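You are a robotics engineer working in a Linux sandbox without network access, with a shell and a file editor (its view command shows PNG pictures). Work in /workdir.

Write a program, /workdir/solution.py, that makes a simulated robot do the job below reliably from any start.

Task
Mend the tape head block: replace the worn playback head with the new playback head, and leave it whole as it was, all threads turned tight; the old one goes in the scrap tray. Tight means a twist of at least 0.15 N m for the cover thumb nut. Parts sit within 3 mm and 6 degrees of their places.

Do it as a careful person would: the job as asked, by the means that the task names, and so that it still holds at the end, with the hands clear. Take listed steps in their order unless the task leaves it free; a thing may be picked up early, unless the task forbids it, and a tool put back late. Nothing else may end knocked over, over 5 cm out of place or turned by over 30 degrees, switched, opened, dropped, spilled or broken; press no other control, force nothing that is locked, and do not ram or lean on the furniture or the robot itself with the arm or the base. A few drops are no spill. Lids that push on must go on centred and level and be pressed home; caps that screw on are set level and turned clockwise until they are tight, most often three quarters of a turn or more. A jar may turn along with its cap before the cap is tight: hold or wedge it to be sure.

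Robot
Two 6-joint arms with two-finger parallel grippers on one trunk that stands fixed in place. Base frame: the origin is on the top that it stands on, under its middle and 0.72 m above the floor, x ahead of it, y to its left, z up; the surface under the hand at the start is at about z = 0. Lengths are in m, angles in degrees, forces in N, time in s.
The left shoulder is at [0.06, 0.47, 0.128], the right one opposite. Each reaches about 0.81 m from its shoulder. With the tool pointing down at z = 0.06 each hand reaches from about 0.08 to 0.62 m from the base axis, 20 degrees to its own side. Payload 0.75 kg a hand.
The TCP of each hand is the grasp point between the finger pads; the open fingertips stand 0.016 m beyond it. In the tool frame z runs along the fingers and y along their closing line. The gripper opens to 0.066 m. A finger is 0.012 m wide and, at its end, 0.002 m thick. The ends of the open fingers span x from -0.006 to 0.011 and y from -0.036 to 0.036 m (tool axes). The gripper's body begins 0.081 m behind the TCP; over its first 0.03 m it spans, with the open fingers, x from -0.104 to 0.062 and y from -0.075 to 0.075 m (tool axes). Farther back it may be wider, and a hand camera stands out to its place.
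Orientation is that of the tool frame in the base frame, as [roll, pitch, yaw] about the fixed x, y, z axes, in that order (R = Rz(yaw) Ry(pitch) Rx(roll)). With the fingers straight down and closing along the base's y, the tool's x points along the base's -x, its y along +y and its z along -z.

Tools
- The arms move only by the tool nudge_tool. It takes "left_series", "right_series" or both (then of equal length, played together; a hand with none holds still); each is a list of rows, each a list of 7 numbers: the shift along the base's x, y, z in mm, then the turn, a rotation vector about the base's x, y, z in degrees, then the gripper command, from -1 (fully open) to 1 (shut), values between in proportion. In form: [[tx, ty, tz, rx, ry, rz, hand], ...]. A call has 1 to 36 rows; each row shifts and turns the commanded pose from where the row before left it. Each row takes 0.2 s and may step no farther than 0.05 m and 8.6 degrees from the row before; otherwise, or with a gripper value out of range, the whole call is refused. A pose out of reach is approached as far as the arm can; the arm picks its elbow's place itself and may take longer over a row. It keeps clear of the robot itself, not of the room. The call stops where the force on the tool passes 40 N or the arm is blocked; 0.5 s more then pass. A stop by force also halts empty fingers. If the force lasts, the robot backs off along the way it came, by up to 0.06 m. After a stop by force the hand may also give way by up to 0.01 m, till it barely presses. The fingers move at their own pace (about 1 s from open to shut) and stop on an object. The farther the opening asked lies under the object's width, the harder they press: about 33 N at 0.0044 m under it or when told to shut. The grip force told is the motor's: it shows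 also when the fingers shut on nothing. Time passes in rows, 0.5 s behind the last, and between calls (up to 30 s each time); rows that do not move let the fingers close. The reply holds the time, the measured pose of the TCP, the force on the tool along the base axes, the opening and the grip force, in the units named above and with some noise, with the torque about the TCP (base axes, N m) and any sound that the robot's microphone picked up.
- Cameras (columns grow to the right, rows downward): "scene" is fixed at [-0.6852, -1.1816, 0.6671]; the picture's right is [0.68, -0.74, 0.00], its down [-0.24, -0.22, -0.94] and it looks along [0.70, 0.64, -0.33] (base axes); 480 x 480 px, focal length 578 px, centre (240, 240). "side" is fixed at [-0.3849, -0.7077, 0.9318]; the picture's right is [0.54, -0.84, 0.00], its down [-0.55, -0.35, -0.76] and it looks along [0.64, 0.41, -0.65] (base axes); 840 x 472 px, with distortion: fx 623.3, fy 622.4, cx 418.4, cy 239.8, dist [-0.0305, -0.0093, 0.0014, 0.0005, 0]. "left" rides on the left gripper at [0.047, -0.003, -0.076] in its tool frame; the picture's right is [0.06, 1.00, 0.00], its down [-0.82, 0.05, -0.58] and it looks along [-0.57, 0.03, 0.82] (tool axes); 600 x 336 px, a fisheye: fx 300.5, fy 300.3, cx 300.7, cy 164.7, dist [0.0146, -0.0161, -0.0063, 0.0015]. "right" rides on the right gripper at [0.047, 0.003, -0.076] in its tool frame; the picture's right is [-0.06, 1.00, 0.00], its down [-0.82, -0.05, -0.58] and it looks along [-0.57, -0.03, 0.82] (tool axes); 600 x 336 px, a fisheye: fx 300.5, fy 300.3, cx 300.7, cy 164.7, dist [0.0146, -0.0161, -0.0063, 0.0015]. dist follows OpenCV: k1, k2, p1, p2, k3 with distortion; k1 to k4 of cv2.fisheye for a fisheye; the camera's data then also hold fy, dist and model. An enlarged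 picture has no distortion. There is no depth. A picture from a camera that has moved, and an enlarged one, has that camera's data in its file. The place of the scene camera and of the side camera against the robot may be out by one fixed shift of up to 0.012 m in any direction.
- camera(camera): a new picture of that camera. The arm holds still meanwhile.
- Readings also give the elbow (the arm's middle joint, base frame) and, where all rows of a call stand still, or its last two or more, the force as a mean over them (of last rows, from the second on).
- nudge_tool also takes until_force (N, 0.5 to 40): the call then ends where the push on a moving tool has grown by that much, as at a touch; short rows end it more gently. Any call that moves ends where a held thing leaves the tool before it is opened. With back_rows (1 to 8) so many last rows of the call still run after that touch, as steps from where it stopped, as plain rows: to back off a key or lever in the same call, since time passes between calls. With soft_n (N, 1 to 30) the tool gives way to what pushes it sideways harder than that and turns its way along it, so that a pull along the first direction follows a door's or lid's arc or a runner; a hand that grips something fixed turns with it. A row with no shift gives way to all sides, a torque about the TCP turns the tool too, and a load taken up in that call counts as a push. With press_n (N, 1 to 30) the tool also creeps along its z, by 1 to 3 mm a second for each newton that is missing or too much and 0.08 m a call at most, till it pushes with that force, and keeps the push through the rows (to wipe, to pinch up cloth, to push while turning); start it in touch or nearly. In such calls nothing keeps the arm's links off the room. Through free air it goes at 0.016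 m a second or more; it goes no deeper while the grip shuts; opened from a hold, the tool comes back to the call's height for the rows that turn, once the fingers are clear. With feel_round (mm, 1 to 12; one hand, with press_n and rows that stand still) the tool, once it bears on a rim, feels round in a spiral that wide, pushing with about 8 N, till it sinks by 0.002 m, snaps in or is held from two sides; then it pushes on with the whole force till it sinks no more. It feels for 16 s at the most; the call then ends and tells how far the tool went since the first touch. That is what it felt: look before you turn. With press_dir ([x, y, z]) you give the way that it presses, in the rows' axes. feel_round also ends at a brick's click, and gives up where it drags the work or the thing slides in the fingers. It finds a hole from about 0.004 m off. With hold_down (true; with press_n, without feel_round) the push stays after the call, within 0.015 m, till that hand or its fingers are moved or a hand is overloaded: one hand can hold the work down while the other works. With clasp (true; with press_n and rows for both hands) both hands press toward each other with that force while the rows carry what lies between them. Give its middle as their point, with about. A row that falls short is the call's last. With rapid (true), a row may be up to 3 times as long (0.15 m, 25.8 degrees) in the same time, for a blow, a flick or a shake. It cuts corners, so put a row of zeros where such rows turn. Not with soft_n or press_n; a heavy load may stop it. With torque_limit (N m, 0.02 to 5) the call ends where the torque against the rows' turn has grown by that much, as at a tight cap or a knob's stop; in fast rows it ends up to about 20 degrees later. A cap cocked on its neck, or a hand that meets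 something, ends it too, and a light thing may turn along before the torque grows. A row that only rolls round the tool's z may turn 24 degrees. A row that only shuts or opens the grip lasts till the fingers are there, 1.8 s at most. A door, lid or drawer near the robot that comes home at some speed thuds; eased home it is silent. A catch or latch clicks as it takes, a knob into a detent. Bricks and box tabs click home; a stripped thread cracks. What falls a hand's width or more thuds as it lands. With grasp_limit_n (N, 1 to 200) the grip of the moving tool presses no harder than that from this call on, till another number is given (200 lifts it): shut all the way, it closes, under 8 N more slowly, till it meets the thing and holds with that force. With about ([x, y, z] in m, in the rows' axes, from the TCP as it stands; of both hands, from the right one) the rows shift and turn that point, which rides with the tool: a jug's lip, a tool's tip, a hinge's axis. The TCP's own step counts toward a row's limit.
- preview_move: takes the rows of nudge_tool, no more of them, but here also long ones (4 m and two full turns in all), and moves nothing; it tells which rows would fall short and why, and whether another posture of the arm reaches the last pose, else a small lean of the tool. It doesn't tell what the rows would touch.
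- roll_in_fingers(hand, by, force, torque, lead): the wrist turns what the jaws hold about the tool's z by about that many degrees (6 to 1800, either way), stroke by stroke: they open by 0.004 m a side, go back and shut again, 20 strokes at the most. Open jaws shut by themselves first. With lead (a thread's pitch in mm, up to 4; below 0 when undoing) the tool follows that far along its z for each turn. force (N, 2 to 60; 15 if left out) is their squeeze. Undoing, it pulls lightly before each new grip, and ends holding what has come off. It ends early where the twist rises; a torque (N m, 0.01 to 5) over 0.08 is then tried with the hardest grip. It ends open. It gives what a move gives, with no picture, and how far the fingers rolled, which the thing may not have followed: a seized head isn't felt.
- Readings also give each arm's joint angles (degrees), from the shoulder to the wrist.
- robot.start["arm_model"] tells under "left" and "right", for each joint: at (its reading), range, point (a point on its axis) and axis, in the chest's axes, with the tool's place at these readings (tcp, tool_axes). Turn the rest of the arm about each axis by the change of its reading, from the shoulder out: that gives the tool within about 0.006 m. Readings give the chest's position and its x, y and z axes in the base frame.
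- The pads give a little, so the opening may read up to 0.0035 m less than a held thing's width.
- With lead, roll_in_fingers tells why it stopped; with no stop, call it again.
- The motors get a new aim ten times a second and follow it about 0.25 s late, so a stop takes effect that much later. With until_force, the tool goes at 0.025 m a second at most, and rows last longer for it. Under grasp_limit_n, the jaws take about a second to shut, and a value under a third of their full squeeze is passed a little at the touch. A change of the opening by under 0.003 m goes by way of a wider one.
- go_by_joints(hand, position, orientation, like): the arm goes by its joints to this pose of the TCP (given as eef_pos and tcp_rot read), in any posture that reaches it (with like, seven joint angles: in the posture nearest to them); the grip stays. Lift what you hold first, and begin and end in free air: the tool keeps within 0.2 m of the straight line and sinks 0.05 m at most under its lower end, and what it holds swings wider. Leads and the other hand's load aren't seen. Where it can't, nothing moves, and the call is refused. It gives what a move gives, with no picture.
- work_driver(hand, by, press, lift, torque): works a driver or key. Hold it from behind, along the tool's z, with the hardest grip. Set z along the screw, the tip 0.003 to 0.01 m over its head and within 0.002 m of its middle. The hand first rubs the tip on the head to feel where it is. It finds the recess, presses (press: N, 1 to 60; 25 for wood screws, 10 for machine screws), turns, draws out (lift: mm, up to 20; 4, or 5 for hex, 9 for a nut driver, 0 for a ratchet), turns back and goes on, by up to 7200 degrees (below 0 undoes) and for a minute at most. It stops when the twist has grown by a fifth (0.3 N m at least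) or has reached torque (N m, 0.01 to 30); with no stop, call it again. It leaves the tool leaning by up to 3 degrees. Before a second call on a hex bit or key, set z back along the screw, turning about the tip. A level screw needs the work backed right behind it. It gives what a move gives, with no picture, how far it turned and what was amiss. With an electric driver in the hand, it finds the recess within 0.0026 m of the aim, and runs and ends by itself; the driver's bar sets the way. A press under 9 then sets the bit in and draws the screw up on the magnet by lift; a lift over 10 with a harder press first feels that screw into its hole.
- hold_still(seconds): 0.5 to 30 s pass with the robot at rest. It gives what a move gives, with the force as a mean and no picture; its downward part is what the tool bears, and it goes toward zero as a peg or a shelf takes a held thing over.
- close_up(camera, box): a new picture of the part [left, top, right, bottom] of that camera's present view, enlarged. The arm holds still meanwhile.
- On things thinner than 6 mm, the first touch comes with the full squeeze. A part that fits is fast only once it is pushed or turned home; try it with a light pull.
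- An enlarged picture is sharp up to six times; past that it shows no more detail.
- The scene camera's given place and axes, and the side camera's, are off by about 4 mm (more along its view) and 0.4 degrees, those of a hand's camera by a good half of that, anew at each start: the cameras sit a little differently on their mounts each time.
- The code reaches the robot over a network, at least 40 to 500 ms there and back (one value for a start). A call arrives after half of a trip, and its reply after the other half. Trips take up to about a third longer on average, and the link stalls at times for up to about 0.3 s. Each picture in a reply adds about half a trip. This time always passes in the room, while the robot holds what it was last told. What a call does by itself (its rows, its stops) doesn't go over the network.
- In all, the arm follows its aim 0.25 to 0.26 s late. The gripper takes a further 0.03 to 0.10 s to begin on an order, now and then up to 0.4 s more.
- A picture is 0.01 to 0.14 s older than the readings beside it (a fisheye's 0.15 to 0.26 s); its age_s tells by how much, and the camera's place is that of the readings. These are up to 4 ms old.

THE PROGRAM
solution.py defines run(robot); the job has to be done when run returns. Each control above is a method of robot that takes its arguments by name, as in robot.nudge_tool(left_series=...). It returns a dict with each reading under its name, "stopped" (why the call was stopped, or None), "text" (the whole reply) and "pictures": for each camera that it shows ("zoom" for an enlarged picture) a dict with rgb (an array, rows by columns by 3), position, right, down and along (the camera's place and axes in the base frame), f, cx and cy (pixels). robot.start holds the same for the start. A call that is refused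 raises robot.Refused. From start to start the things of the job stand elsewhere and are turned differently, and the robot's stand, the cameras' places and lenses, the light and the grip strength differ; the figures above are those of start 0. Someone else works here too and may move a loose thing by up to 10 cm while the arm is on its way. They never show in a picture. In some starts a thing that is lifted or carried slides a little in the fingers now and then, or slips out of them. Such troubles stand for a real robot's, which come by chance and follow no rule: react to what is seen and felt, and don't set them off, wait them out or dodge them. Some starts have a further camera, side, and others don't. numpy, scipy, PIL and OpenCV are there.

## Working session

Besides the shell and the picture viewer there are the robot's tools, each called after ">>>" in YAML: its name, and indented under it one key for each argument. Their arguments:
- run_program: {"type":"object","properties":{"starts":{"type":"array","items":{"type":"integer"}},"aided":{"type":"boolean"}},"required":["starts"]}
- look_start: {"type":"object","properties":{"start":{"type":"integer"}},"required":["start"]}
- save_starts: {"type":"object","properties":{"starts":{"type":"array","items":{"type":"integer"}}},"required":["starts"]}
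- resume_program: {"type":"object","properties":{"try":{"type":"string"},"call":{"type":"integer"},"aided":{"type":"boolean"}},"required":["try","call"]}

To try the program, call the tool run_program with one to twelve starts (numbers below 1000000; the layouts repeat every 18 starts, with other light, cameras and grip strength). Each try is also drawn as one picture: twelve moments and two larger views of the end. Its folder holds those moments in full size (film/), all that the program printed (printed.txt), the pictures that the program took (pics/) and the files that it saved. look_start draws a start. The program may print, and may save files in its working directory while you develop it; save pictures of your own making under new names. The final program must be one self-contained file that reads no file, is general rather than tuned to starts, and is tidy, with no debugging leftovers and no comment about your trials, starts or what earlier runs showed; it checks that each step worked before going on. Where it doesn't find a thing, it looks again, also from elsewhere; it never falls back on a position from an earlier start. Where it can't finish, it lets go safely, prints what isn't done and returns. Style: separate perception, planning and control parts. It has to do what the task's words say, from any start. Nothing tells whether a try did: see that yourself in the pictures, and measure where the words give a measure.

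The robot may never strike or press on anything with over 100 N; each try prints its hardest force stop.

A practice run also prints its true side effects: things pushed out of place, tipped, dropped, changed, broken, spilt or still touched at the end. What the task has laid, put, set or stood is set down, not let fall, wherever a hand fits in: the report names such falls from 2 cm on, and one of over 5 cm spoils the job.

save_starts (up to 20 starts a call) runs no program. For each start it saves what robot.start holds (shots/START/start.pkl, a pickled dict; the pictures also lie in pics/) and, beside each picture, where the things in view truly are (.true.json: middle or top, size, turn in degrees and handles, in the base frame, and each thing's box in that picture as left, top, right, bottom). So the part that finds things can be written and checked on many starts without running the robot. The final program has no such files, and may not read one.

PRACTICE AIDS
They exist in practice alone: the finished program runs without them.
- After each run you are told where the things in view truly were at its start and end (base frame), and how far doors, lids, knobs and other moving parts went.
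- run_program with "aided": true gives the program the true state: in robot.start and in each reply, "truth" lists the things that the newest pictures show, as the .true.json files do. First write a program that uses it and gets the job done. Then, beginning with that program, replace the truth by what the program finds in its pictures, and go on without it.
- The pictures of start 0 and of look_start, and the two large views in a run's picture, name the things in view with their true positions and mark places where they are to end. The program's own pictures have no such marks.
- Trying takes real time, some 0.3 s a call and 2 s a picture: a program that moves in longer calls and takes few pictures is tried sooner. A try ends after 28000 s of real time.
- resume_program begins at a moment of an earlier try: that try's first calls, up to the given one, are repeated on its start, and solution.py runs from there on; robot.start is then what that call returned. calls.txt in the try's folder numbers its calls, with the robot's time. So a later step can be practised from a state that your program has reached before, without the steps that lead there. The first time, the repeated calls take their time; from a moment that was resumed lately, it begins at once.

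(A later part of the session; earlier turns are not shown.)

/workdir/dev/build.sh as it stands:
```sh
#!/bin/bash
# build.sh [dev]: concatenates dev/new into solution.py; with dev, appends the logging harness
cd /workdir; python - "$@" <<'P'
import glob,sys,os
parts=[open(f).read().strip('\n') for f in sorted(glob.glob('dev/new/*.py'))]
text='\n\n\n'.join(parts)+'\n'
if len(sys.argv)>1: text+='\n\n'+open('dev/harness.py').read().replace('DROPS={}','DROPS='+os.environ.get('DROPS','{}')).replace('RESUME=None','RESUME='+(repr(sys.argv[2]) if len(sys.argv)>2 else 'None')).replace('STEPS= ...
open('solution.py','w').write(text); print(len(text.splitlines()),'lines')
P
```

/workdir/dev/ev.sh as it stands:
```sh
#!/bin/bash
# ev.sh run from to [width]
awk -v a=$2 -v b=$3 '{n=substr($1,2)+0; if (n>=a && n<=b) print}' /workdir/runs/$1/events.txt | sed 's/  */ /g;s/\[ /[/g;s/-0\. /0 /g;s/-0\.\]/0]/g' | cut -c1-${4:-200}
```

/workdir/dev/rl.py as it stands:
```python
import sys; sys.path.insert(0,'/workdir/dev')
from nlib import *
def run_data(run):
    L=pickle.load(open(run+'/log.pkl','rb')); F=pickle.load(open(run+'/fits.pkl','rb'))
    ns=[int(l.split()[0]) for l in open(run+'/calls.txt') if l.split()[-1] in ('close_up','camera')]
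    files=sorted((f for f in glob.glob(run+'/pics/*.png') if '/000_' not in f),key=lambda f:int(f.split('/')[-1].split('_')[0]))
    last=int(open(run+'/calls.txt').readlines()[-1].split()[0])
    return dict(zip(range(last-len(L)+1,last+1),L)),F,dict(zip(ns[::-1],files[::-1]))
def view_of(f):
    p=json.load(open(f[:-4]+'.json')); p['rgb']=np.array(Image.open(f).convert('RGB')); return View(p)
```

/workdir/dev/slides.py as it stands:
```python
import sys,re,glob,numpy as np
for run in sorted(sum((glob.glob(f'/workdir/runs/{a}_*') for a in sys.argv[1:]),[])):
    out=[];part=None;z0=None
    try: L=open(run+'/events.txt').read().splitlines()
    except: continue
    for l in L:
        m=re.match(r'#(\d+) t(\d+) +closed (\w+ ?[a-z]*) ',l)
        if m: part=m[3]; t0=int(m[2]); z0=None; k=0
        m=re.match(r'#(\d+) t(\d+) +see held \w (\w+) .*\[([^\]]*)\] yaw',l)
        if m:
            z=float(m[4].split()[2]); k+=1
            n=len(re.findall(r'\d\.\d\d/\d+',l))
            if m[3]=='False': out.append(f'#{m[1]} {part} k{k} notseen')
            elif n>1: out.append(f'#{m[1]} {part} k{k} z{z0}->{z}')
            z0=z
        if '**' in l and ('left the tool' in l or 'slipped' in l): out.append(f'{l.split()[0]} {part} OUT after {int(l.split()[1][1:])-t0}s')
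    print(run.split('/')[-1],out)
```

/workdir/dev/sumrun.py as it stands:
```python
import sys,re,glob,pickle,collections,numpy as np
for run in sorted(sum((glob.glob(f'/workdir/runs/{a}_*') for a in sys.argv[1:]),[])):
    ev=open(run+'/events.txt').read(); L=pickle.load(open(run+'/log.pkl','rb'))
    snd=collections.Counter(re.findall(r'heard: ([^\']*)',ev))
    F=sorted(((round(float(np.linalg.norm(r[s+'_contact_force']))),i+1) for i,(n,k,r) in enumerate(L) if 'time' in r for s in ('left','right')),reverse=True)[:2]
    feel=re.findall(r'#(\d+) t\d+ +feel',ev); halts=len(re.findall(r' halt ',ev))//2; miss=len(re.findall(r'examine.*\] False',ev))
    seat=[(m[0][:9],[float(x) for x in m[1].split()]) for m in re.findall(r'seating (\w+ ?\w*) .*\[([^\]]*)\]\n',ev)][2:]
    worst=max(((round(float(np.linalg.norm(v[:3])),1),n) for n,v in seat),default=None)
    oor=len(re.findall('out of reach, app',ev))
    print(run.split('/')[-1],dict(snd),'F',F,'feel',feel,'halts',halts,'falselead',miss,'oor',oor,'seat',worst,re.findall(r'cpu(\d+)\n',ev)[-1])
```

```bash
cd /workdir; dev/build.sh dev; python -c "import solution"
```

```text
2399 lines
```

>>> run_program:
  starts: [198,199,201,203,205,206,207,209,211,213,214,215]
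  aided: true

```text
start 198: the program ran to its end; ended at 1330 s after 522 calls; force stops 0; side effects: none; picture: runs/031_start198/film.png
truly, at the start (base frame, m): head block plate middle [0.138, -0.105, 0.037], turned -97.0 degrees; tape guide middle [0.107, -0.021, 0.032], turned -97.0 degrees; tape guide middle [0.088, -0.18, 0.032], turned -97.0 degrees; hum shield middle [0.133, -0.153, 0.037], turned -97.0 degrees; head cover middle [0.138, -0.105, 0.067], turned -97.0 degrees; playback head middle [0.318, -0.068, 0.016], turned 35.0 degrees; cover thumb nut middle [0.149, -0.018, 0.069], turned -97.0 degrees; cover thumb nut middle [0.128, -0.192, 0.069], turned -97.0 degrees; scrap top [0.287, 0.104, 0.004], turned -101.0 degrees; spare head board middle [0.243, -0.31, 0.009], turned -89.0 degrees; head block leaflet middle [0.62, -0.521, 0.133], turned -89.0 degrees
truly, at the end (base frame, m): head block plate middle [0.138, -0.105, 0.037], turned -97.0 degrees; tape guide middle [0.107, -0.021, 0.032], turned -97.0 degrees; tape guide middle [0.088, -0.179, 0.032], turned -97.0 degrees; hum shield middle [0.133, -0.153, 0.037], turned -97.0 degrees; head cover middle [0.138, -0.104, 0.067], turned -97.0 degrees; playback head middle [0.133, -0.153, 0.035], turned -97.0 degrees; cover thumb nut middle [0.149, -0.017, 0.069], turned -125.0 degrees; cover thumb nut middle [0.128, -0.192, 0.069], turned -82.0 degrees; worn playback head middle [0.287, 0.107, 0.02], turned -11.0 degrees; scrap top [0.287, 0.104, 0.004], turned -101.0 degrees; spare head board middle [0.243, -0.31, 0.009], turned -89.0 degrees; head block leaflet middle [0.62, -0.521, 0.133], turned -89.0 degrees
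#351 Could not fit the cover yet: the cover sticks 0.009 m above its seat.
#455 The first nut is tight: 0.35 N m.
#521 The second nut is tight: 0.31 N m.
#521 The head block is mended.

start 199: the program ran to its end; ended at 1061 s after 450 calls; force stops 0; side effects: none; picture: runs/031_start199/film.png
truly, at the start (base frame, m): head block plate middle [0.346, 0.04, 0.037], turned 72.0 degrees; tape guide middle [0.36, -0.049, 0.032], turned 72.0 degrees; tape guide middle [0.41, 0.103, 0.032], turned 72.0 degrees; hum shield middle [0.361, 0.085, 0.037], turned 72.0 degrees; head cover middle [0.346, 0.04, 0.067], turned 72.0 degrees; playback head middle [0.455, 0.161, 0.016], turned 143.0 degrees; cover thumb nut middle [0.318, -0.044, 0.069], turned 72.0 degrees; cover thumb nut middle [0.374, 0.123, 0.069], turned 72.0 degrees; scrap top [0.128, 0.177, 0.004], turned 31.0 degrees; spare head board middle [0.396, 0.325, 0.009], turned 36.0 degrees; scrap tray middle [0.128, 0.177, 0.011], turned 31.0 degrees
truly, at the end (base frame, m): head block plate middle [0.346, 0.04, 0.037], turned 72.0 degrees; tape guide middle [0.36, -0.049, 0.032], turned 72.0 degrees; tape guide middle [0.41, 0.103, 0.032], turned 72.0 degrees; hum shield middle [0.361, 0.085, 0.037], turned 72.0 degrees; head cover middle [0.346, 0.04, 0.067], turned 72.0 degrees; erase head middle [0.331, -0.006, 0.035], turned 72.0 degrees; record head middle [0.346, 0.04, 0.035], turned 72.0 degrees; playback head middle [0.361, 0.086, 0.035], turned 72.0 degrees; cover thumb nut middle [0.318, -0.044, 0.069], turned 144.0 degrees; cover thumb nut middle [0.373, 0.124, 0.069], turned 148.0 degrees; worn playback head middle [0.13, 0.177, 0.02], turned 1.0 degrees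; scrap top [0.128, 0.177, 0.004], turned 31.0 degrees; spare head board middle [0.396, 0.325, 0.009], turned 36.0 degrees; scrap tray middle [0.128, 0.177, 0.011], turned 31.0 degrees
#388 The first nut is tight: 0.27 N m.
#449 The second nut is tight: 0.27 N m.
#449 The head block is mended.

start 201: the program ran to its end; ended at 1339 s after 542 calls; force stops 0; side effects: none; picture: runs/031_start201/film.png
truly, at the start (base frame, m): head block plate middle [0.281, -0.115, 0.037], turned -98.0 degrees; tape guide middle [0.252, -0.03, 0.032], turned -98.0 degrees; tape guide middle [0.229, -0.189, 0.032], turned -98.0 degrees; hum shield middle [0.274, -0.163, 0.037], turned -98.0 degrees; head cover middle [0.281, -0.115, 0.067], turned -98.0 degrees; erase head middle [0.288, -0.068, 0.035], turned -98.0 degrees; record head middle [0.281, -0.115, 0.035], turned -98.0 degrees; playback head middle [0.318, -0.365, 0.011], turned 42.0 degrees; cover thumb nut middle [0.294, -0.028, 0.069], turned -98.0 degrees; cover thumb nut middle [0.268, -0.203, 0.069], turned -98.0 degrees; worn playback head middle [0.274, -0.163, 0.035], turned -98.0 degrees; scrap top [0.256, 0.117, 0.004], turned -80.0 degrees; scrap tray middle [0.256, 0.117, 0.011], turned -80.0 degrees; spare head board middle [0.328, -0.297, 0.009], turned -99.0 degrees; head block leaflet middle [0.562, -0.413, 0.133], turned -93.0 degrees
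truly, at the end (base frame, m): head block plate middle [0.281, -0.115, 0.037], turned -98.0 degrees; tape guide middle [0.252, -0.03, 0.032], turned -98.0 degrees; tape guide middle [0.229, -0.189, 0.032], turned -98.0 degrees; hum shield middle [0.275, -0.163, 0.037], turned -98.0 degrees; head cover middle [0.282, -0.115, 0.067], turned -98.0 degrees; playback head middle [0.274, -0.163, 0.035], turned -98.0 degrees; cover thumb nut middle [0.294, -0.028, 0.069], turned -135.0 degrees; cover thumb nut middle [0.269, -0.203, 0.069], turned -66.0 degrees; worn playback head middle [0.257, 0.115, 0.02], turned 40.0 degrees; scrap top [0.256, 0.117, 0.004], turned -80.0 degrees; spare head board middle [0.328, -0.297, 0.009], turned -99.0 degrees; head block leaflet middle [0.562, -0.413, 0.133], turned -93.0 degrees
#466 The first nut is tight: 0.29 N m.
#541 The second nut is tight: 0.28 N m.
#541 The head block is mended.

start 203: the program ran to its end; ended at 1061 s after 446 calls; force stops 0; side effects: none; picture: runs/031_start203/film.png
truly, at the start (base frame, m): head block plate middle [0.202, -0.034, 0.037], turned -46.0 degrees; tape guide middle [0.117, -0.005, 0.032], turned -46.0 degrees; tape guide middle [0.228, -0.12, 0.032], turned -46.0 degrees; hum shield middle [0.235, -0.068, 0.037], turned -46.0 degrees; head cover middle [0.202, -0.034, 0.067], turned -46.0 degrees; erase head middle [0.168, 0.001, 0.035], turned -46.0 degrees; record head middle [0.202, -0.034, 0.035], turned -46.0 degrees; playback head middle [0.38, -0.121, 0.016], turned -77.0 degrees; cover thumb nut middle [0.141, 0.03, 0.069], turned -46.0 degrees; cover thumb nut middle [0.263, -0.097, 0.069], turned -46.0 degrees; scrap top [0.256, 0.179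, 0.004], turned -105.0 degrees; scrap tray middle [0.256, 0.179, 0.011], turned -105.0 degrees; spare head board middle [0.343, -0.279, 0.009], turned -64.0 degrees; head block leaflet middle [0.541, -0.497, 0.133], turned -91.0 degrees
truly, at the end (base frame, m): head block plate middle [0.201, -0.034, 0.037], turned -46.0 degrees; tape guide middle [0.117, -0.004, 0.032], turned -46.0 degrees; tape guide middle [0.227, -0.12, 0.032], turned -46.0 degrees; hum shield middle [0.235, -0.068, 0.037], turned -47.0 degrees; head cover middle [0.201, -0.034, 0.067], turned -47.0 degrees; erase head middle [0.168, 0.001, 0.035], turned -46.0 degrees; record head middle [0.201, -0.034, 0.035], turned -46.0 degrees; playback head middle [0.235, -0.069, 0.035], turned -47.0 degrees; cover thumb nut middle [0.141, 0.03, 0.069], turned -15.0 degrees; cover thumb nut middle [0.262, -0.098, 0.069], turned 72.0 degrees; worn playback head middle [0.256, 0.178, 0.02], turned -135.0 degrees; scrap top [0.256, 0.179, 0.004], turned -105.0 degrees; head block leaflet middle [0.541, -0.497, 0.133], turned -91.0 degrees; spare head board middle [0.343, -0.279, 0.009], turned -64.0 degrees; scrap tray middle [0.256, 0.179, 0.011], turned -105.0 degrees
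#375 The first nut is tight: 0.30 N m.
#445 The second nut is tight: 0.26 N m.
#445 The head block is mended.

start 205: the program ran to its end; ended at 1102 s after 467 calls; force stops 0; side effects: none; picture: runs/031_start205/film.png
truly, at the start (base frame, m): head block plate middle [0.353, -0.142, 0.037], turned -42.0 degrees; tape guide middle [0.266, -0.119, 0.032], turned -42.0 degrees; tape guide middle [0.384, -0.226, 0.032], turned -42.0 degrees; hum shield middle [0.388, -0.174, 0.037], turned -42.0 degrees; head cover middle [0.353, -0.142, 0.067], turned -42.0 degrees; erase head middle [0.317, -0.11, 0.035], turned -42.0 degrees; playback head middle [0.347, -0.313, 0.025], turned 35.0 degrees; cover thumb nut middle [0.287, -0.083, 0.069], turned -42.0 degrees; cover thumb nut middle [0.418, -0.201, 0.069], turned -42.0 degrees; scrap top [0.269, 0.081, 0.004], turned -98.0 degrees; scrap tray middle [0.269, 0.081, 0.011], turned -98.0 degrees; spare head board middle [0.311, -0.335, 0.009], turned -106.0 degrees; head block leaflet middle [0.549, -0.517, 0.133], turned -90.0 degrees
truly, at the end (base frame, m): head block plate middle [0.353, -0.142, 0.037], turned -42.0 degrees; tape guide middle [0.266, -0.119, 0.032], turned -42.0 degrees; tape guide middle [0.385, -0.226, 0.032], turned -42.0 degrees; hum shield middle [0.388, -0.174, 0.037], turned -42.0 degrees; head cover middle [0.353, -0.141, 0.067], turned -42.0 degrees; erase head middle [0.317, -0.11, 0.035], turned -42.0 degrees; record head middle [0.353, -0.142, 0.035], turned -42.0 degrees; playback head middle [0.388, -0.174, 0.035], turned -43.0 degrees; cover thumb nut middle [0.287, -0.083, 0.069], turned 73.0 degrees; cover thumb nut middle [0.418, -0.201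, 0.069], turned -50.0 degrees; worn playback head middle [0.257, 0.064, 0.02], turned -128.0 degrees; scrap top [0.269, 0.081, 0.004], turned -98.0 degrees; spare head board middle [0.311, -0.335, 0.009], turned -106.0 degrees; head block leaflet middle [0.549, -0.517, 0.133], turned -90.0 degrees
#388 The first nut is tight: 0.29 N m.
#466 The second nut is tight: 0.34 N m.
#466 The head block is mended.

start 206: the program ran to its end; ended at 1170 s after 481 calls; force stops 0; side effects: none; picture: runs/031_start206/film.png
truly, at the start (base frame, m): head block plate middle [0.152, -0.078, 0.037], turned -89.0 degrees; tape guide middle [0.11, 0.001, 0.032], turned -89.0 degrees; tape guide middle [0.113, -0.159, 0.032], turned -89.0 degrees; hum shield middle [0.153, -0.126, 0.037], turned -89.0 degrees; head cover middle [0.152, -0.078, 0.067], turned -89.0 degrees; erase head middle [0.151, -0.03, 0.035], turned -89.0 degrees; record head middle [0.152, -0.078, 0.035], turned -89.0 degrees; playback head middle [0.277, -0.108, 0.016], turned -128.0 degrees; cover thumb nut middle [0.151, 0.01, 0.069], turned -89.0 degrees; cover thumb nut middle [0.154, -0.166, 0.069], turned -89.0 degrees; worn playback head middle [0.153, -0.126, 0.035], turned -89.0 degrees; scrap top [0.207, 0.132, 0.004], turned -104.0 degrees; head block leaflet middle [0.485, -0.406, 0.133], turned -104.0 degrees; scrap tray middle [0.207, 0.132, 0.011], turned -104.0 degrees; spare head board middle [0.169, -0.298, 0.009], turned -118.0 degrees
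truly, at the end (base frame, m): head block plate middle [0.152, -0.078, 0.037], turned -89.0 degrees; tape guide middle [0.11, 0.001, 0.032], turned -89.0 degrees; tape guide middle [0.113, -0.159, 0.032], turned -89.0 degrees; hum shield middle [0.153, -0.126, 0.037], turned -89.0 degrees; head cover middle [0.152, -0.078, 0.067], turned -89.0 degrees; erase head middle [0.151, -0.03, 0.035], turned -89.0 degrees; record head middle [0.152, -0.078, 0.035], turned -89.0 degrees; playback head middle [0.153, -0.126, 0.035], turned -89.0 degrees; cover thumb nut middle [0.151, 0.01, 0.069], turned 19.0 degrees; cover thumb nut middle [0.154, -0.166, 0.069], turned -67.0 degrees; worn playback head middle [0.208, 0.136, 0.02], turned -14.0 degrees; scrap top [0.207, 0.132, 0.004], turned -104.0 degrees; head block leaflet middle [0.485, -0.406, 0.133], turned -104.0 degrees; spare head board middle [0.169, -0.298, 0.009], turned -118.0 degrees
#417 The first nut is tight: 0.30 N m.
#480 The second nut is tight: 0.28 N m.
#480 The head block is mended.

start 207: the program ran to its end; ended at 1189 s after 512 calls; force stops 0; side effects: none; picture: runs/031_start207/film.png
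truly, at the start (base frame, m): head block plate middle [0.32, -0.02, 0.037], turned 32.0 degrees; tape guide middle [0.274, -0.097, 0.032], turned 32.0 degrees; tape guide middle [0.41, -0.013, 0.032], turned 32.0 degrees; hum shield middle [0.361, 0.005, 0.037], turned 32.0 degrees; head cover middle [0.32, -0.02, 0.067], turned 32.0 degrees; erase head middle [0.279, -0.045, 0.035], turned 32.0 degrees; record head middle [0.32, -0.02, 0.035], turned 32.0 degrees; playback head middle [0.388, 0.182, 0.011], turned 163.0 degrees; cover thumb nut middle [0.245, -0.066, 0.069], turned 32.0 degrees; cover thumb nut middle [0.395, 0.026, 0.069], turned 32.0 degrees; worn playback head middle [0.361, 0.005, 0.035], turned 32.0 degrees; scrap top [0.172, 0.137, 0.004], turned 96.0 degrees; spare head board middle [0.431, 0.256, 0.009], turned 50.0 degrees; scrap tray middle [0.172, 0.137, 0.011], turned 96.0 degrees
truly, at the end (base frame, m): head block plate middle [0.32, -0.02, 0.037], turned 32.0 degrees; tape guide middle [0.274, -0.097, 0.032], turned 32.0 degrees; tape guide middle [0.41, -0.012, 0.032], turned 32.0 degrees; hum shield middle [0.361, 0.006, 0.037], turned 32.0 degrees; head cover middle [0.321, -0.02, 0.067], turned 32.0 degrees; erase head middle [0.28, -0.045, 0.035], turned 32.0 degrees; record head middle [0.32, -0.02, 0.035], turned 32.0 degrees; playback head middle [0.361, 0.006, 0.035], turned 32.0 degrees; cover thumb nut middle [0.246, -0.066, 0.069], turned 42.0 degrees; cover thumb nut middle [0.395, 0.027, 0.069], turned -14.0 degrees; worn playback head middle [0.172, 0.136, 0.02], turned 6.0 degrees; scrap top [0.172, 0.137, 0.004], turned 96.0 degrees; head block leaflet middle [0.43, 0.62, 0.133], turned 35.0 degrees; spare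 head board middle [0.431, 0.256, 0.009], turned 50.0 degrees
truly, parts that move: brown carton left bottom flap turns from 90 (shut) to 0 (open) degrees: 0 at the start, 0 to 0 on the way, 0 at the end; brown carton front bottom flap turns from 90 (shut) to 0 (open) degrees: 0 at the start, 0 to 0 on the way, 0 at the end; brown carton left wall turns from 90 (shut) to 0 (open) degrees: 2 at the start, 2 to 2 on the way, 2 at the end
#349 Could not tighten the first nut yet: the first nut is not where it was.
#436 The first nut is tight: 0.29 N m.
#511 The second nut is tight: 0.32 N m.
#511 The head block is mended.

start 209: the program ran to its end; ended at 989 s after 388 calls; force stops 0; side effects: none; picture: runs/031_start209/film.png
truly, at the start (base frame, m): head block plate middle [0.197, -0.034, 0.037], turned -99.0 degrees; tape guide middle [0.168, 0.051, 0.032], turned -99.0 degrees; tape guide middle [0.144, -0.107, 0.032], turned -99.0 degrees; hum shield middle [0.19, -0.082, 0.037], turned -99.0 degrees; head cover middle [0.197, -0.034, 0.067], turned -99.0 degrees; erase head middle [0.204, 0.013, 0.035], turned -99.0 degrees; record head middle [0.197, -0.034, 0.035], turned -99.0 degrees; playback head middle [0.09, -0.249, 0.011], turned -4.0 degrees; cover thumb nut middle [0.21, 0.053, 0.069], turned -99.0 degrees; cover thumb nut middle [0.184, -0.121, 0.069], turned -99.0 degrees; worn playback head middle [0.19, -0.082, 0.035], turned -99.0 degrees; scrap top [0.13, 0.179, 0.004], turned -73.0 degrees; head block leaflet middle [0.431, -0.36, 0.133], turned -85.0 degrees; scrap tray middle [0.13, 0.179, 0.011], turned -73.0 degrees; spare head board middle [0.164, -0.234, 0.009], turned -60.0 degrees
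truly, at the end (base frame, m): head block plate middle [0.197, -0.034, 0.037], turned -99.0 degrees; tape guide middle [0.168, 0.051, 0.032], turned -99.0 degrees; tape guide middle [0.144, -0.107, 0.032], turned -99.0 degrees; hum shield middle [0.246, -0.437, 0.02], turned 132.0 degrees; head cover middle [0.411, 0.134, 0.009], turned -89.0 degrees; erase head middle [0.204, 0.013, 0.035], turned -99.0 degrees; record head middle [0.197, -0.034, 0.035], turned -99.0 degrees; playback head middle [0.19, -0.081, 0.035], turned -99.0 degrees; cover thumb nut middle [0.301, 0.17, 0.008], turned 12.0 degrees; cover thumb nut middle [0.158, -0.66, 0.008], turned -152.0 degrees; worn playback head middle [0.132, 0.177, 0.02], turned 16.0 degrees; scrap top [0.131, 0.179, 0.004], turned -73.0 degrees; head block leaflet middle [0.431, -0.36, 0.133], turned -85.0 degrees; spare head board middle [0.164, -0.234, 0.009], turned -60.0 degrees; scrap tray middle [0.131, 0.179, 0.011], turned -73.0 degrees
#331 Could not fit the hum shield yet: the hum shield is not where it was.
#342 Could not fit the hum shield yet: a pose was out of reach.
#360 Could not fit the hum shield yet: a pose was out of reach.
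#364 Could not fit the hum shield yet: stopped in row 3 (right hand): the arm was blocked (arm near the robot's body); the commanded pose is now the measured one.
#371 Could not fit the hum shield yet: a pose was out of reach.
#375 Could not fit the hum shield yet: stopped in row 4 (right hand): the arm was blocked (arm near the robot's body); the commanded pose is now the measured one.
#382 Could not fit the hum shield yet: a pose was out of reach.
#386 Could not fit the hum shield yet: stopped in row 3 (right hand): the arm was blocked (arm near the robot's body); the commanded pose is now the measured one.
#386 Not done: fit the hum shield; fit the cover; tighten the first nut; tighten the second nut.

start 211: the program ran to its end; ended at 1093 s after 469 calls; force stops 0; side effects: none; picture: runs/031_start211/film.png
truly, at the start (base frame, m): head block plate middle [0.175, -0.149, 0.037], turned -127.0 degrees; tape guide middle [0.191, -0.06, 0.032], turned -127.0 degrees; tape guide middle [0.094, -0.188, 0.032], turned -127.0 degrees; hum shield middle [0.146, -0.187, 0.037], turned -127.0 degrees; head cover middle [0.175, -0.149, 0.067], turned -127.0 degrees; erase head middle [0.204, -0.11, 0.035], turned -127.0 degrees; record head middle [0.175, -0.149, 0.035], turned -127.0 degrees; playback head middle [0.181, -0.392, 0.016], turned -47.0 degrees; cover thumb nut middle [0.229, -0.078, 0.069], turned -127.0 degrees; cover thumb nut middle [0.122, -0.219, 0.069], turned -127.0 degrees; scrap top [0.245, 0.057, 0.004], turned -85.0 degrees; spare head board middle [0.304, -0.377, 0.009], turned -76.0 degrees; head block leaflet middle [0.528, -0.464, 0.133], turned -82.0 degrees
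truly, at the end (base frame, m): head block plate middle [0.175, -0.149, 0.037], turned -127.0 degrees; tape guide middle [0.191, -0.06, 0.032], turned -127.0 degrees; tape guide middle [0.095, -0.188, 0.032], turned -127.0 degrees; hum shield middle [0.147, -0.187, 0.037], turned -127.0 degrees; head cover middle [0.175, -0.148, 0.067], turned -127.0 degrees; erase head middle [0.204, -0.111, 0.035], turned -127.0 degrees; record head middle [0.175, -0.149, 0.035], turned -127.0 degrees; playback head middle [0.147, -0.187, 0.035], turned -127.0 degrees; cover thumb nut middle [0.229, -0.079, 0.069], turned -28.0 degrees; cover thumb nut middle [0.122, -0.219, 0.069], turned -16.0 degrees; worn playback head middle [0.237, 0.037, 0.02], turned 95.0 degrees; scrap top [0.245, 0.057, 0.004], turned -85.0 degrees; spare head board middle [0.304, -0.377, 0.009], turned -76.0 degrees; head block leaflet middle [0.528, -0.464, 0.133], turned -82.0 degrees
#49 Could not find the new head yet: a pose was out of reach.
#396 The first nut is tight: 0.26 N m.
#468 The second nut is tight: 0.27 N m.
#468 The head block is mended.

start 213: the program ran to its end; ended at 520 s after 185 calls; force stops 0; side effects: none; picture: runs/031_start213/film.png
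truly, at the start (base frame, m): head block plate middle [0.193, -0.057, 0.037], turned -106.0 degrees; tape guide middle [0.176, 0.031, 0.032], turned -106.0 degrees; tape guide middle [0.131, -0.123, 0.032], turned -106.0 degrees; hum shield middle [0.18, -0.103, 0.037], turned -106.0 degrees; head cover middle [0.193, -0.057, 0.067], turned -106.0 degrees; erase head middle [0.206, -0.011, 0.035], turned -106.0 degrees; record head middle [0.193, -0.057, 0.035], turned -106.0 degrees; playback head middle [0.36, -0.146, 0.016], turned 159.0 degrees; cover thumb nut middle [0.218, 0.027, 0.069], turned -106.0 degrees; cover thumb nut middle [0.168, -0.142, 0.069], turned -106.0 degrees; worn playback head middle [0.18, -0.103, 0.035], turned -106.0 degrees; scrap top [0.212, 0.181, 0.004], turned -92.0 degrees; spare head board middle [0.248, -0.261, 0.009], turned -116.0 degrees; scrap tray middle [0.212, 0.181, 0.011], turned -92.0 degrees; head block leaflet middle [0.476, -0.407, 0.133], turned -81.0 degrees
truly, at the end (base frame, m): head block plate middle [0.193, -0.057, 0.037], turned -106.0 degrees; tape guide middle [0.176, 0.031, 0.032], turned -106.0 degrees; tape guide middle [0.131, -0.122, 0.032], turned -107.0 degrees; hum shield middle [0.18, -0.103, 0.037], turned -105.0 degrees; head cover middle [0.145, -0.149, 0.044], turned -92.0 degrees; erase head middle [0.206, -0.011, 0.035], turned -106.0 degrees; record head middle [0.193, -0.057, 0.035], turned -106.0 degrees; playback head middle [0.36, -0.146, 0.016], turned 159.0 degrees; cover thumb nut middle [0.369, 0.137, 0.008], turned -22.0 degrees; cover thumb nut middle [0.111, -0.24, 0.011], turned 0.0 degrees; scrap top [0.212, 0.181, 0.004], turned -92.0 degrees; head block leaflet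 middle [0.476, -0.407, 0.133], turned -81.0 degrees; spare head board middle [0.248, -0.261, 0.009], turned -116.0 degrees; scrap tray middle [0.212, 0.181, 0.011], turned -92.0 degrees
#162 Could not take off the cover yet: stopped in row 10 (right hand): the held thing left the tool; the commanded pose is now the measured one.
#172 Could not take off the cover yet: no arm can take the cover to its place.
#174 Could not take off the cover yet: no arm can take the cover to its place.
#176 Could not take off the cover yet: no arm can take the cover to its place.
#178 Could not take off the cover yet: no arm can take the cover to its place.
#180 Could not take off the cover yet: no arm can take the cover to its place.
#182 Could not take off the cover yet: no arm can take the cover to its place.
#184 Could not take off the cover yet: no arm can take the cover to its place.
#184 Not done: take off the cover; take off the hum shield; put the worn head in the scrap tray; fit the new head; fit the hum shield; fit the cover; tighten the first nut; tighten the second nut.

start 214: the program ran to its end; ended at 1314 s after 505 calls; force stops 0; side effects: none; picture: runs/031_start214/film.png
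truly, at the start (base frame, m): head block plate middle [0.256, 0.013, 0.037], turned -85.0 degrees; tape guide middle [0.208, 0.089, 0.032], turned -85.0 degrees; tape guide middle [0.222, -0.07, 0.032], turned -85.0 degrees; hum shield middle [0.26, -0.035, 0.037], turned -85.0 degrees; head cover middle [0.256, 0.013, 0.067], turned -85.0 degrees; erase head middle [0.252, 0.061, 0.035], turned -85.0 degrees; record head middle [0.256, 0.013, 0.035], turned -85.0 degrees; playback head middle [0.343, -0.194, 0.011], turned 96.0 degrees; cover thumb nut middle [0.248, 0.1, 0.069], turned -85.0 degrees; cover thumb nut middle [0.263, -0.075, 0.069], turned -85.0 degrees; worn playback head middle [0.26, -0.035, 0.035], turned -85.0 degrees; scrap top [0.307, 0.207, 0.004], turned -85.0 degrees; scrap tray middle [0.307, 0.207, 0.011], turned -85.0 degrees; spare head board middle [0.268, -0.183, 0.009], turned -86.0 degrees; head block leaflet middle [0.605, -0.402, 0.133], turned -86.0 degrees
truly, at the end (base frame, m): head block plate middle [0.256, 0.013, 0.037], turned -85.0 degrees; tape guide middle [0.208, 0.089, 0.032], turned -85.0 degrees; tape guide middle [0.222, -0.07, 0.032], turned -85.0 degrees; hum shield middle [0.26, -0.034, 0.037], turned -85.0 degrees; head cover middle [0.255, 0.014, 0.067], turned -85.0 degrees; erase head middle [0.251, 0.061, 0.035], turned -85.0 degrees; record head middle [0.256, 0.013, 0.035], turned -85.0 degrees; playback head middle [0.26, -0.035, 0.035], turned -85.0 degrees; cover thumb nut middle [0.248, 0.101, 0.069], turned -65.0 degrees; cover thumb nut middle [0.263, -0.075, 0.069], turned -36.0 degrees; worn playback head middle [0.307, 0.206, 0.02], turned -145.0 degrees; scrap top [0.307, 0.207, 0.004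], turned -85.0 degrees; scrap tray middle [0.307, 0.207, 0.011], turned -85.0 degrees; head block leaflet middle [0.605, -0.402, 0.133], turned -86.0 degrees; spare head board middle [0.268, -0.183, 0.009], turned -86.0 degrees
#439 The first nut is tight: 0.28 N m.
#504 The second nut is tight: 0.26 N m.
#504 The head block is mended.

start 215: the program ran to its end; ended at 1104 s after 446 calls; force stops 0; side effects: none; picture: runs/031_start215/film.png
truly, at the start (base frame, m): head block plate middle [0.304, 0.001, 0.037], turned -26.0 degrees; tape guide middle [0.214, -0.001, 0.032], turned -26.0 degrees; tape guide middle [0.357, -0.072, 0.032], turned -26.0 degrees; hum shield middle [0.347, -0.021, 0.037], turned -26.0 degrees; head cover middle [0.304, 0.001, 0.067], turned -26.0 degrees; erase head middle [0.261, 0.022, 0.035], turned -26.0 degrees; record head middle [0.304, 0.001, 0.035], turned -26.0 degrees; playback head middle [0.344, 0.34, 0.016], turned -23.0 degrees; cover thumb nut middle [0.225, 0.04, 0.069], turned -26.0 degrees; cover thumb nut middle [0.382, -0.039, 0.069], turned -26.0 degrees; worn playback head middle [0.347, -0.021, 0.035], turned -26.0 degrees; scrap top [0.132, 0.147, 0.004], turned 124.0 degrees; spare head board middle [0.437, 0.279, 0.009], turned 45.0 degrees; scrap tray middle [0.132, 0.147, 0.011], turned 124.0 degrees; head block leaflet middle [0.441, 0.607, 0.133], turned 36.0 degrees
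truly, at the end (base frame, m): head block plate middle [0.304, 0.001, 0.037], turned -26.0 degrees; tape guide middle [0.214, -0.001, 0.032], turned -26.0 degrees; tape guide middle [0.357, -0.072, 0.032], turned -26.0 degrees; hum shield middle [0.346, -0.021, 0.037], turned -27.0 degrees; head cover middle [0.304, 0.0, 0.067], turned -26.0 degrees; erase head middle [0.261, 0.022, 0.035], turned -26.0 degrees; record head middle [0.304, 0.001, 0.035], turned -26.0 degrees; playback head middle [0.347, -0.021, 0.035], turned -26.0 degrees; cover thumb nut middle [0.225, 0.04, 0.069], turned 70.0 degrees; cover thumb nut middle [0.383, -0.039, 0.069], turned 40.0 degrees; scrap top [0.132, 0.147, 0.004], turned 124.0 degrees; head block leaflet middle [0.441, 0.607, 0.133], turned 36.0 degrees; spare head board middle [0.437, 0.279, 0.009], turned 45.0 degrees
#370 The first nut is tight: 0.27 N m.
#445 The second nut is tight: 0.28 N m.
#445 The head block is mended.
```

```bash
cd /workdir; python dev/sumrun.py 031; python dev/slides.py 031 | tail -20; dev/ev.sh 031_start213 150 176 230; cat dev/ck.py; cat dev/tr.py
```

```text
031_start198 {'pop': 1, 'snap': 1} F [(13, 347), (12, 370)] feel ['346', '369'] halts 1 falselead 0 oor 0 seat (6.6, 'first nut') 131
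031_start199 {'thud': 1, 'pop': 1, 'snap': 1} F [(15, 308), (11, 305)] feel ['309'] halts 0 falselead 0 oor 0 seat (6.4, 'first nut') 93
031_start201 {'pop': 1, 'snap': 1} F [(13, 180), (12, 353)] feel [] halts 2 falselead 0 oor 0 seat (6.4, 'second nu') 113
031_start203 {'pop': 1, 'snap': 1} F [(12, 163), (12, 91)] feel [] halts 0 falselead 0 oor 0 seat (6.1, 'second nu') 95
031_start205 {'pop': 1, 'snap': 1} F [(13, 1), (12, 216)] feel [] halts 0 falselead 0 oor 0 seat (7.0, 'first nut') 107
031_start206 {'pop': 1, 'snap': 1} F [(19, 179), (17, 178)] feel [] halts 1 falselead 0 oor 0 seat (6.2, 'first nut') 105
031_start207 {'pop': 1, 'snap': 1} F [(16, 477), (16, 309)] feel [] halts 1 falselead 1 oor 0 seat (6.1, 'second nu') 116
031_start209 {'pop': 1, 'snap': 1} F [(15, 278), (15, 250)] feel [] halts 5 falselead 2 oor 7 seat (0.6, 'new head') 136
031_start211 {'pop': 1, 'snap': 1} F [(12, 321), (10, 320)] feel ['319'] halts 0 falselead 0 oor 2 seat (6.0, 'first nut') 106
031_start213 {} F [(17, 150), (10, 149)] feel [] halts 0 falselead 0 oor 0 seat None 67
031_start214 {'pop': 1, 'snap': 1} F [(10, 331), (10, 241)] feel [] halts 2 falselead 0 oor 0 seat (6.6, 'first nut') 148
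031_start215 {'pop': 1, 'snap': 1} F [(14, 233), (13, 234)] feel [] halts 0 falselead 0 oor 0 seat (6.3, 'second nu') 98
031_start198 ['#150 second nut k2 z19.0->19.0', '#206 worn head k2 z30.0->30.1', '#224 worn head k2 z33.7->33.7', '#354 cover k4 z22.0->23.7']
031_start199 []
031_start201 ['#242 worn head k1 zNone->30.4', '#244 worn head k2 z30.4->33.9']
031_start203 []
031_start205 ['#100 first nut k2 z18.8->18.8']
031_start206 ['#193 hum shield k2 z39.3->39.4', '#215 worn head k2 z31.0->31.0']
031_start207 []
031_start209 ['#157 second nut k2 z18.5->18.5']
031_start211 ['#407 second nut k1 zNone->23.4']
031_start213 ['#162 cover OUT after 6s']
031_start214 ['#235 new head k1 zNone->12.3', '#237 new head k2 z12.3->12.3']
031_start215 ['#147 second nut k2 z16.5->16.6']
#150 t445 descend 0.0 0.5,-0.1,6.7 1.0,0.4,2.5 -0.6,-0.2,0.7 -1.0,-0.3,0.3 F [-2, 6, 10, 16]
#152 t450 STEP take off the cover cpu53
#152 t450 plan cover right final [228. -656. 0.] yaw180 up1.00 grip z [0. 0. -1.] q [-47. -4. 138. 0. 45. -47.] cpu0.2
#153 t453 swing r 8 top 139 miss [-0.1 -0.6 0.5]
#154 t453 see head block r True 0.80/337[0.2 -0.1 -0.1][0 0. 0.] [195.1 -57.4 -0.1] yaw-107 up1.00
#156 t455 see head block r True 0.79/227[0.3 0.2 -0.1][0 0 0] [195.2 -57.6 -0.1] yaw-107 up1.00
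#156 t455 settle 0 [-0.5 0.2 1.1] [-0.1 -0.2 0. ]
#157 t457 settle 0 [-0.6 -0.1 -1. ] [0 -0.3 0.1]
#158 t458 closed cover 0.0153 33.1
#160 t460 see held r True 0.79/114[0.7 0 0 ][0.1 0 0 ] [2.9 0 20.1] yaw0 up-1.00
#160 t460 plan cover right final [228. -656. 0.] yaw180 up1.00 grip z [0. 0 -1.] q [-47. -4. 138. 0 45. -47.] cpu0.1
#161 t460 ! [] stopped in row 10 (right hand): the held thing left the tool; the commanded pose is now the measured one
#162 t464 ** Could not take off the cover yet: stopped in row 10 (right hand): the held thing left the tool; the commanded pose is now the measured one.
#165 t469 swing r 3 top 177 miss [0.8 0.9 0.2]
#166 t469 bycolour 0.71 [151.8 -203.7 41.8] [-46.6 -52.1 -110.9]
#167 t475 swing r 17 top 187 miss [-0.1 -0.1 0.7]
#168 t475 bycolour 0.70 [156.1 -147.4 41.9] [60. 11.1 -92.4]
#169 t484 swing r 33 top 186 miss [0.1 0.2 -0.8]
#170 t484 bycolour 0.54 [156.1 -146.4 41.3] [58. 10.8 -92.2]
#170 t484 fits 0.78/200 0.70/211 0.85/128 0.75/167 0.79/167 0.73/125
#170 t484 see cover r True 0.78/200[-0.4 0.1 -0.7][1.3 -0.1 -0.5] [155. -148. 41.1] yaw-92 up0.43
#170 t484 see cover r True 0.74/211[0.3 -0.8 0.4][0.2 -0.1 0.1] [154.3 -148.4 40.5] yaw-92 up0.43
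#170 t484 examine cover [134.4 -282.1 0. ] True [154.4 -148.5 40.4] yaw-92 up0.43 [64. 11.2 -92.2] cpu6
#171 t490 swing r 7 top 179 miss [0.1 -1. 0. ]
#172 t490 see second nut r False 0.05/49[-0.7 -0.1 -0.2][0. 0. 0.] 0.15/47[2.2 7.5 0.1][0 0 0.2] [120.3 -223. 0. ] yaw-90 up1.00
#172 t490 review second nut lost
#172 t490 ** Could not take off the cover yet: no arm can take the cover to its place.
#174 t494 ** Could not take off the cover yet: no arm can take the cover to its place.
#176 t498 ** Could not take off the cover yet: no arm can take the cover to its place.
import sys; sys.path.insert(0,'/workdir/dev')
from rl import *
import nlib
class Un(pickle.Unpickler):
    def persistent_load(s,k): return None if k=='_robot' else getattr(nlib,k)
def ck(run,n=10**6):
    f=max((f for f in glob.glob(run+'/ck_*.pkl') if int(f.split('_')[-1][:-4])<=n),key=lambda f:int(f.split('_')[-1][:-4]))
    return Un(open(f,'rb')).load()[2]
def look_of(run,n,job,data=None):
    L,F,file=data or run_data(run); side=L[n][1]['camera']; r=next(L[i][2] for i in range(n,0,-1) if 'time' in L[i][2])
    limb=[l for l in job.planner.limbs if l.side==side][0]; f=file[n]
    p=json.load(open(f[:-4]+'.json')); p['rgb']=np.array(Image.open(f).convert('RGB'))
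    return Look(p,limb,limb.chain.inverse(tool_reading(r,side)),r[side+'_finger_gap'])
# tr.py run name from to : true pose of a thing by call
import sys; sys.path.insert(0,'/workdir/dev')
from rl import *
L,F,file=run_data('/workdir/runs/'+sys.argv[1]); last=None
for i in range(int(sys.argv[3]),int(sys.argv[4])+1):
    if i not in L: continue
    v=[(np.round(np.array(t['centre'])*1000).astype(int).tolist(),t['yaw'],t['tilt']) for t in L[i][2].get('truth') or [] if t['name']==sys.argv[2]]
    if v and v!=last: print(i,*v,end='; ')
    last=v
print()
```

View /workdir/runs/031_start213/film.png

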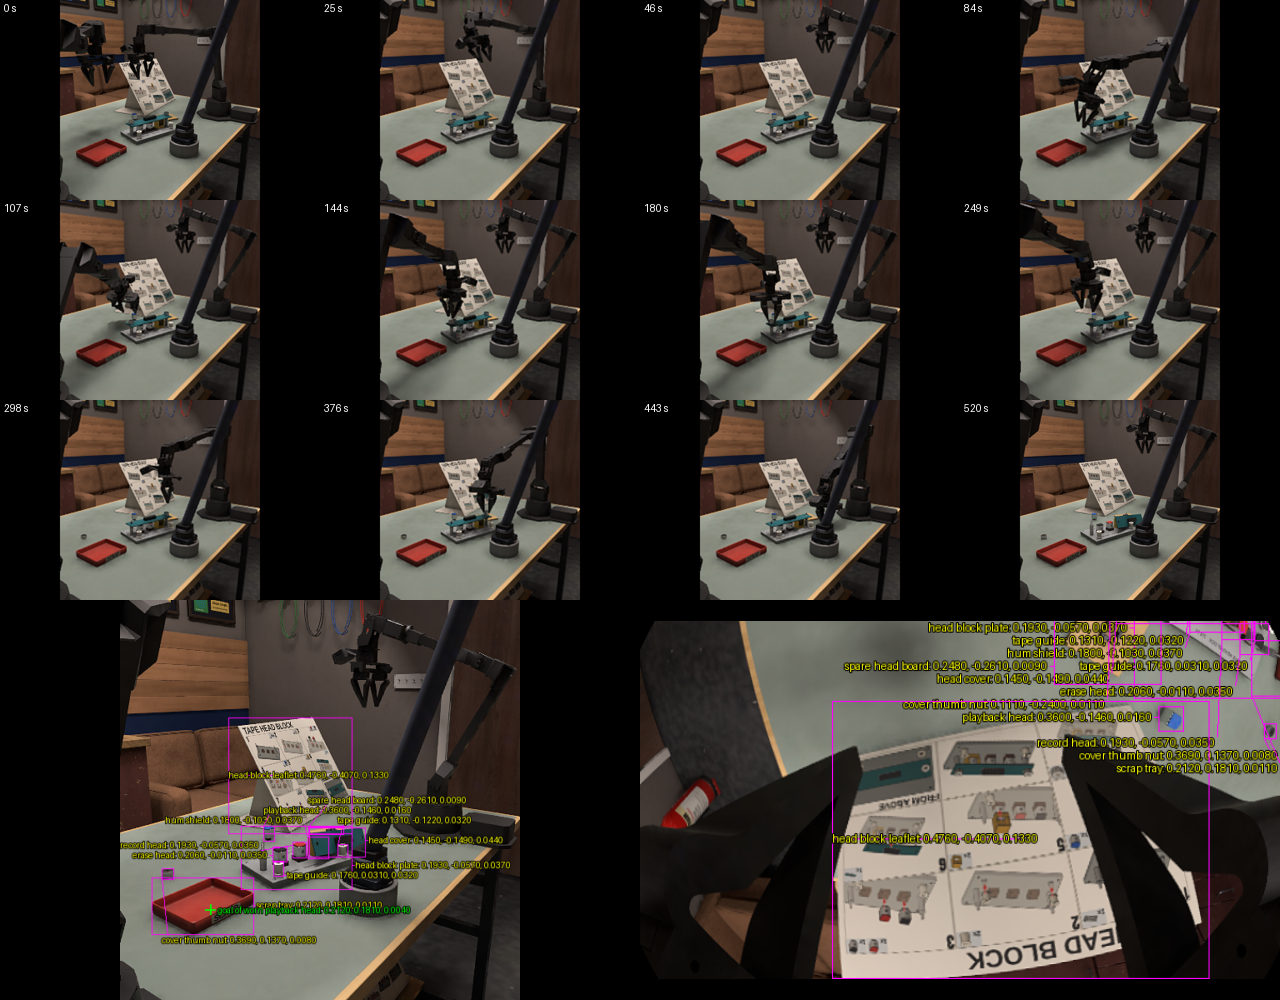

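```bash
cd /workdir; python dev/vf.py runs/031_start213 /tmp/a.png 0.7 166 168 170 172; dev/ev.sh 031_start209 325 366 210
```

```text
166 [(0, 568, np.float64(0.78)), (1, 568, np.float64(0.75)), (2, 568, np.float64(0.78))]
168 [(0, 568, np.float64(0.7)), (1, 568, np.float64(0.79)), (2, 568, np.float64(0.74))]
170 [(0, 568, np.float64(0.85)), (1, 568, np.float64(0.73))]
172 [(0, 384, np.float64(0.05)), (1, 384, np.float64(0.15))]
#326 t839 swing r 3 top 104 miss [-2.3 -2.9 -1. ]
#327 t839 see head block r True 0.69/567[-0.4 -0.3 -0.3][0 0. 0.1] [196.6 -32.4 -0.2] yaw-99 up1.00
#328 t845 swing r 20 top 104 miss [-0.1 -1.8 0. ]
#329 t845 fits 0.72/62[-0.2 -0.2 0.5][1. 0 0]
#329 t845 see head block r True 0.68/621[0.2 0.7 -0.3][0 0 -0.1] [196.9 -32.5 -0.2] yaw-99 up1.00
#329 t845 seating new head 0.66/64[-0.3 0. -1. ][-0.1 -0.2 -0.2] [-0.1 0.1 -0.6 0.6 -0.1 -0.1]
#329 t845 STEP fit the hum shield cpu94
#329 t845 plan hum shield right final [189.4 -79.9 16.7] yaw-99 up1.00 grip z [0. 0. -1.] q [72. 17. 101. 0 62. -99.] cpu0.1
#330 t850 swing r 16 top 104 miss [-0.9 -2.3 -0.2]
#331 t850 see hum shield r False 0.01/66[0 0. -0.1][0 0. 0.1] 0.01/65[0. -5.3 0.1][0. 0 1.] [192.9 -367.7 0. ] yaw120 up1.00
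#331 t850 ** Could not fit the hum shield yet: the hum shield is not where it was.
#334 t857 swing r 8 top 135 miss [-1.3 -2.1 -0.4]
#335 t857 examine hum shield [192.9 -367.7 0. ] False 0.11/141[0.1 -1.1 -0.4][-0.5 0.2 -1.3] False cpu1
#336 t864 swing r 22 top 161 miss [-1. -1.1 -0.7]
#338 t870 swing r 7 top 160 miss [-2.1 -2.4 -1.9]
#340 t878 swing r 25 top 82 miss [-1.3 -1.4 -0.4]
#342 t878 ! ["right hand out of reach, approached as far as the arm can: row 6 (row 6: the arm would meet the robot's body; short by 0.005 m and 5.0 degrees)"] None
#342 t882 ** Could not fit the hum shield yet: a pose was out of reach.
#345 t887 swing r 5 top 117 miss [4.8 0.8 2. ]
#346 t887 examine hum shield [192.9 -367.7 0. ] False 0.69/161[1.6 0.8 1.2][-0.9 0.1 -0.8] 0.11/155[0.5 -0.1 0 ][-0.1 0.2 -1.8] False cpu2
#347 t895 swing r 22 top 161 miss [4.2 0.9 2.8]
#349 t901 swing r 7 top 164 miss [2.5 0.2 4. ]
#352 t912 swing r 36 top 208 miss [3.2 0.9 2.2]
#354 t917 swing r 12 top 117 miss [3.2 -0.2 2.9]
#355 t917 colour 0.96
#355 t917 colour 0.0
#355 t917 colour 1.0
#355 t917 fits 0.66/162 0.66/162 0.47/116 0.66/81 0.70/130 0.47/116 0.53/105 0.70/130 0.52/111 0.53/104 0.55/173 0.47/116 0.66/81
#355 t917 see hum shield r True 0.44/116[-0.1 0.1 -0.1][0. 0. -0.5] 0.48/116[-0.1 0.1 -0.1][0 0. -1.] [243.6 -437. 37.9] yaw-49 up-1.00
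#355 t917 see hum shield r True 0.63/81[-3.3 -5. 1.2][0.3 -0.1 -0.2] [244.5 -436.3 38.4] yaw-49 up-1.00
#355 t917 examine hum shield [244.2 -435. 0. ] True [244.5 -436.2 38.9] yaw-49 up-1.00 cpu6
#355 t917 plan hum shield right halt [228. -420.4 15.6] yaw-90 up0.00 grip z [0.6 0. 0.8] q [47. 8. 143. -33. 73. 160.] cpu3.7
#356 t917 ! ["right hand out of reach, approached as far as the arm can: row 18 (row 18: the arm would meet the robot's body; short by 0.012 m and 3.0 degrees)"] None
#357 t930 swing r 18 top 120 miss [2.9 -5.3 11.4]
#358 t930 see hum shield r True 0.53/133[0.3 0.2 2. ][0.1 -0.3 -0.2] [244.2 -436.2 38.9] yaw-49 up-1.00
#359 t930 ! ["right hand out of reach, approached as far as the arm can: row 1 (row 1: the arm would meet the robot's body; short by 0.012 m and 1.0 degrees)"] None
#360 t933 ** Could not fit the hum shield yet: a pose was out of reach.
#362 t936 plan hum shield right halt [228. -420.4 15.6] yaw-90 up0.00 grip z [0.6 0. 0.8] q [47. 8. 143. -33. 73. 160.] cpu3.8
#363 t936 ! [] stopped in row 3 (right hand): the arm was blocked (arm near the robot's body); the commanded pose is now the measured one
#364 t942 ** Could not fit the hum shield yet: stopped in row 3 (right hand): the arm was blocked (arm near the robot's body); the commanded pose is now the measured one.
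#366 t945 plan hum shield right halt [228. -420.4 15.6] yaw-90 up0.00 grip z [0.6 0. 0.8] q [47. 8. 143. -33. 73. 160.] cpu3.1
```

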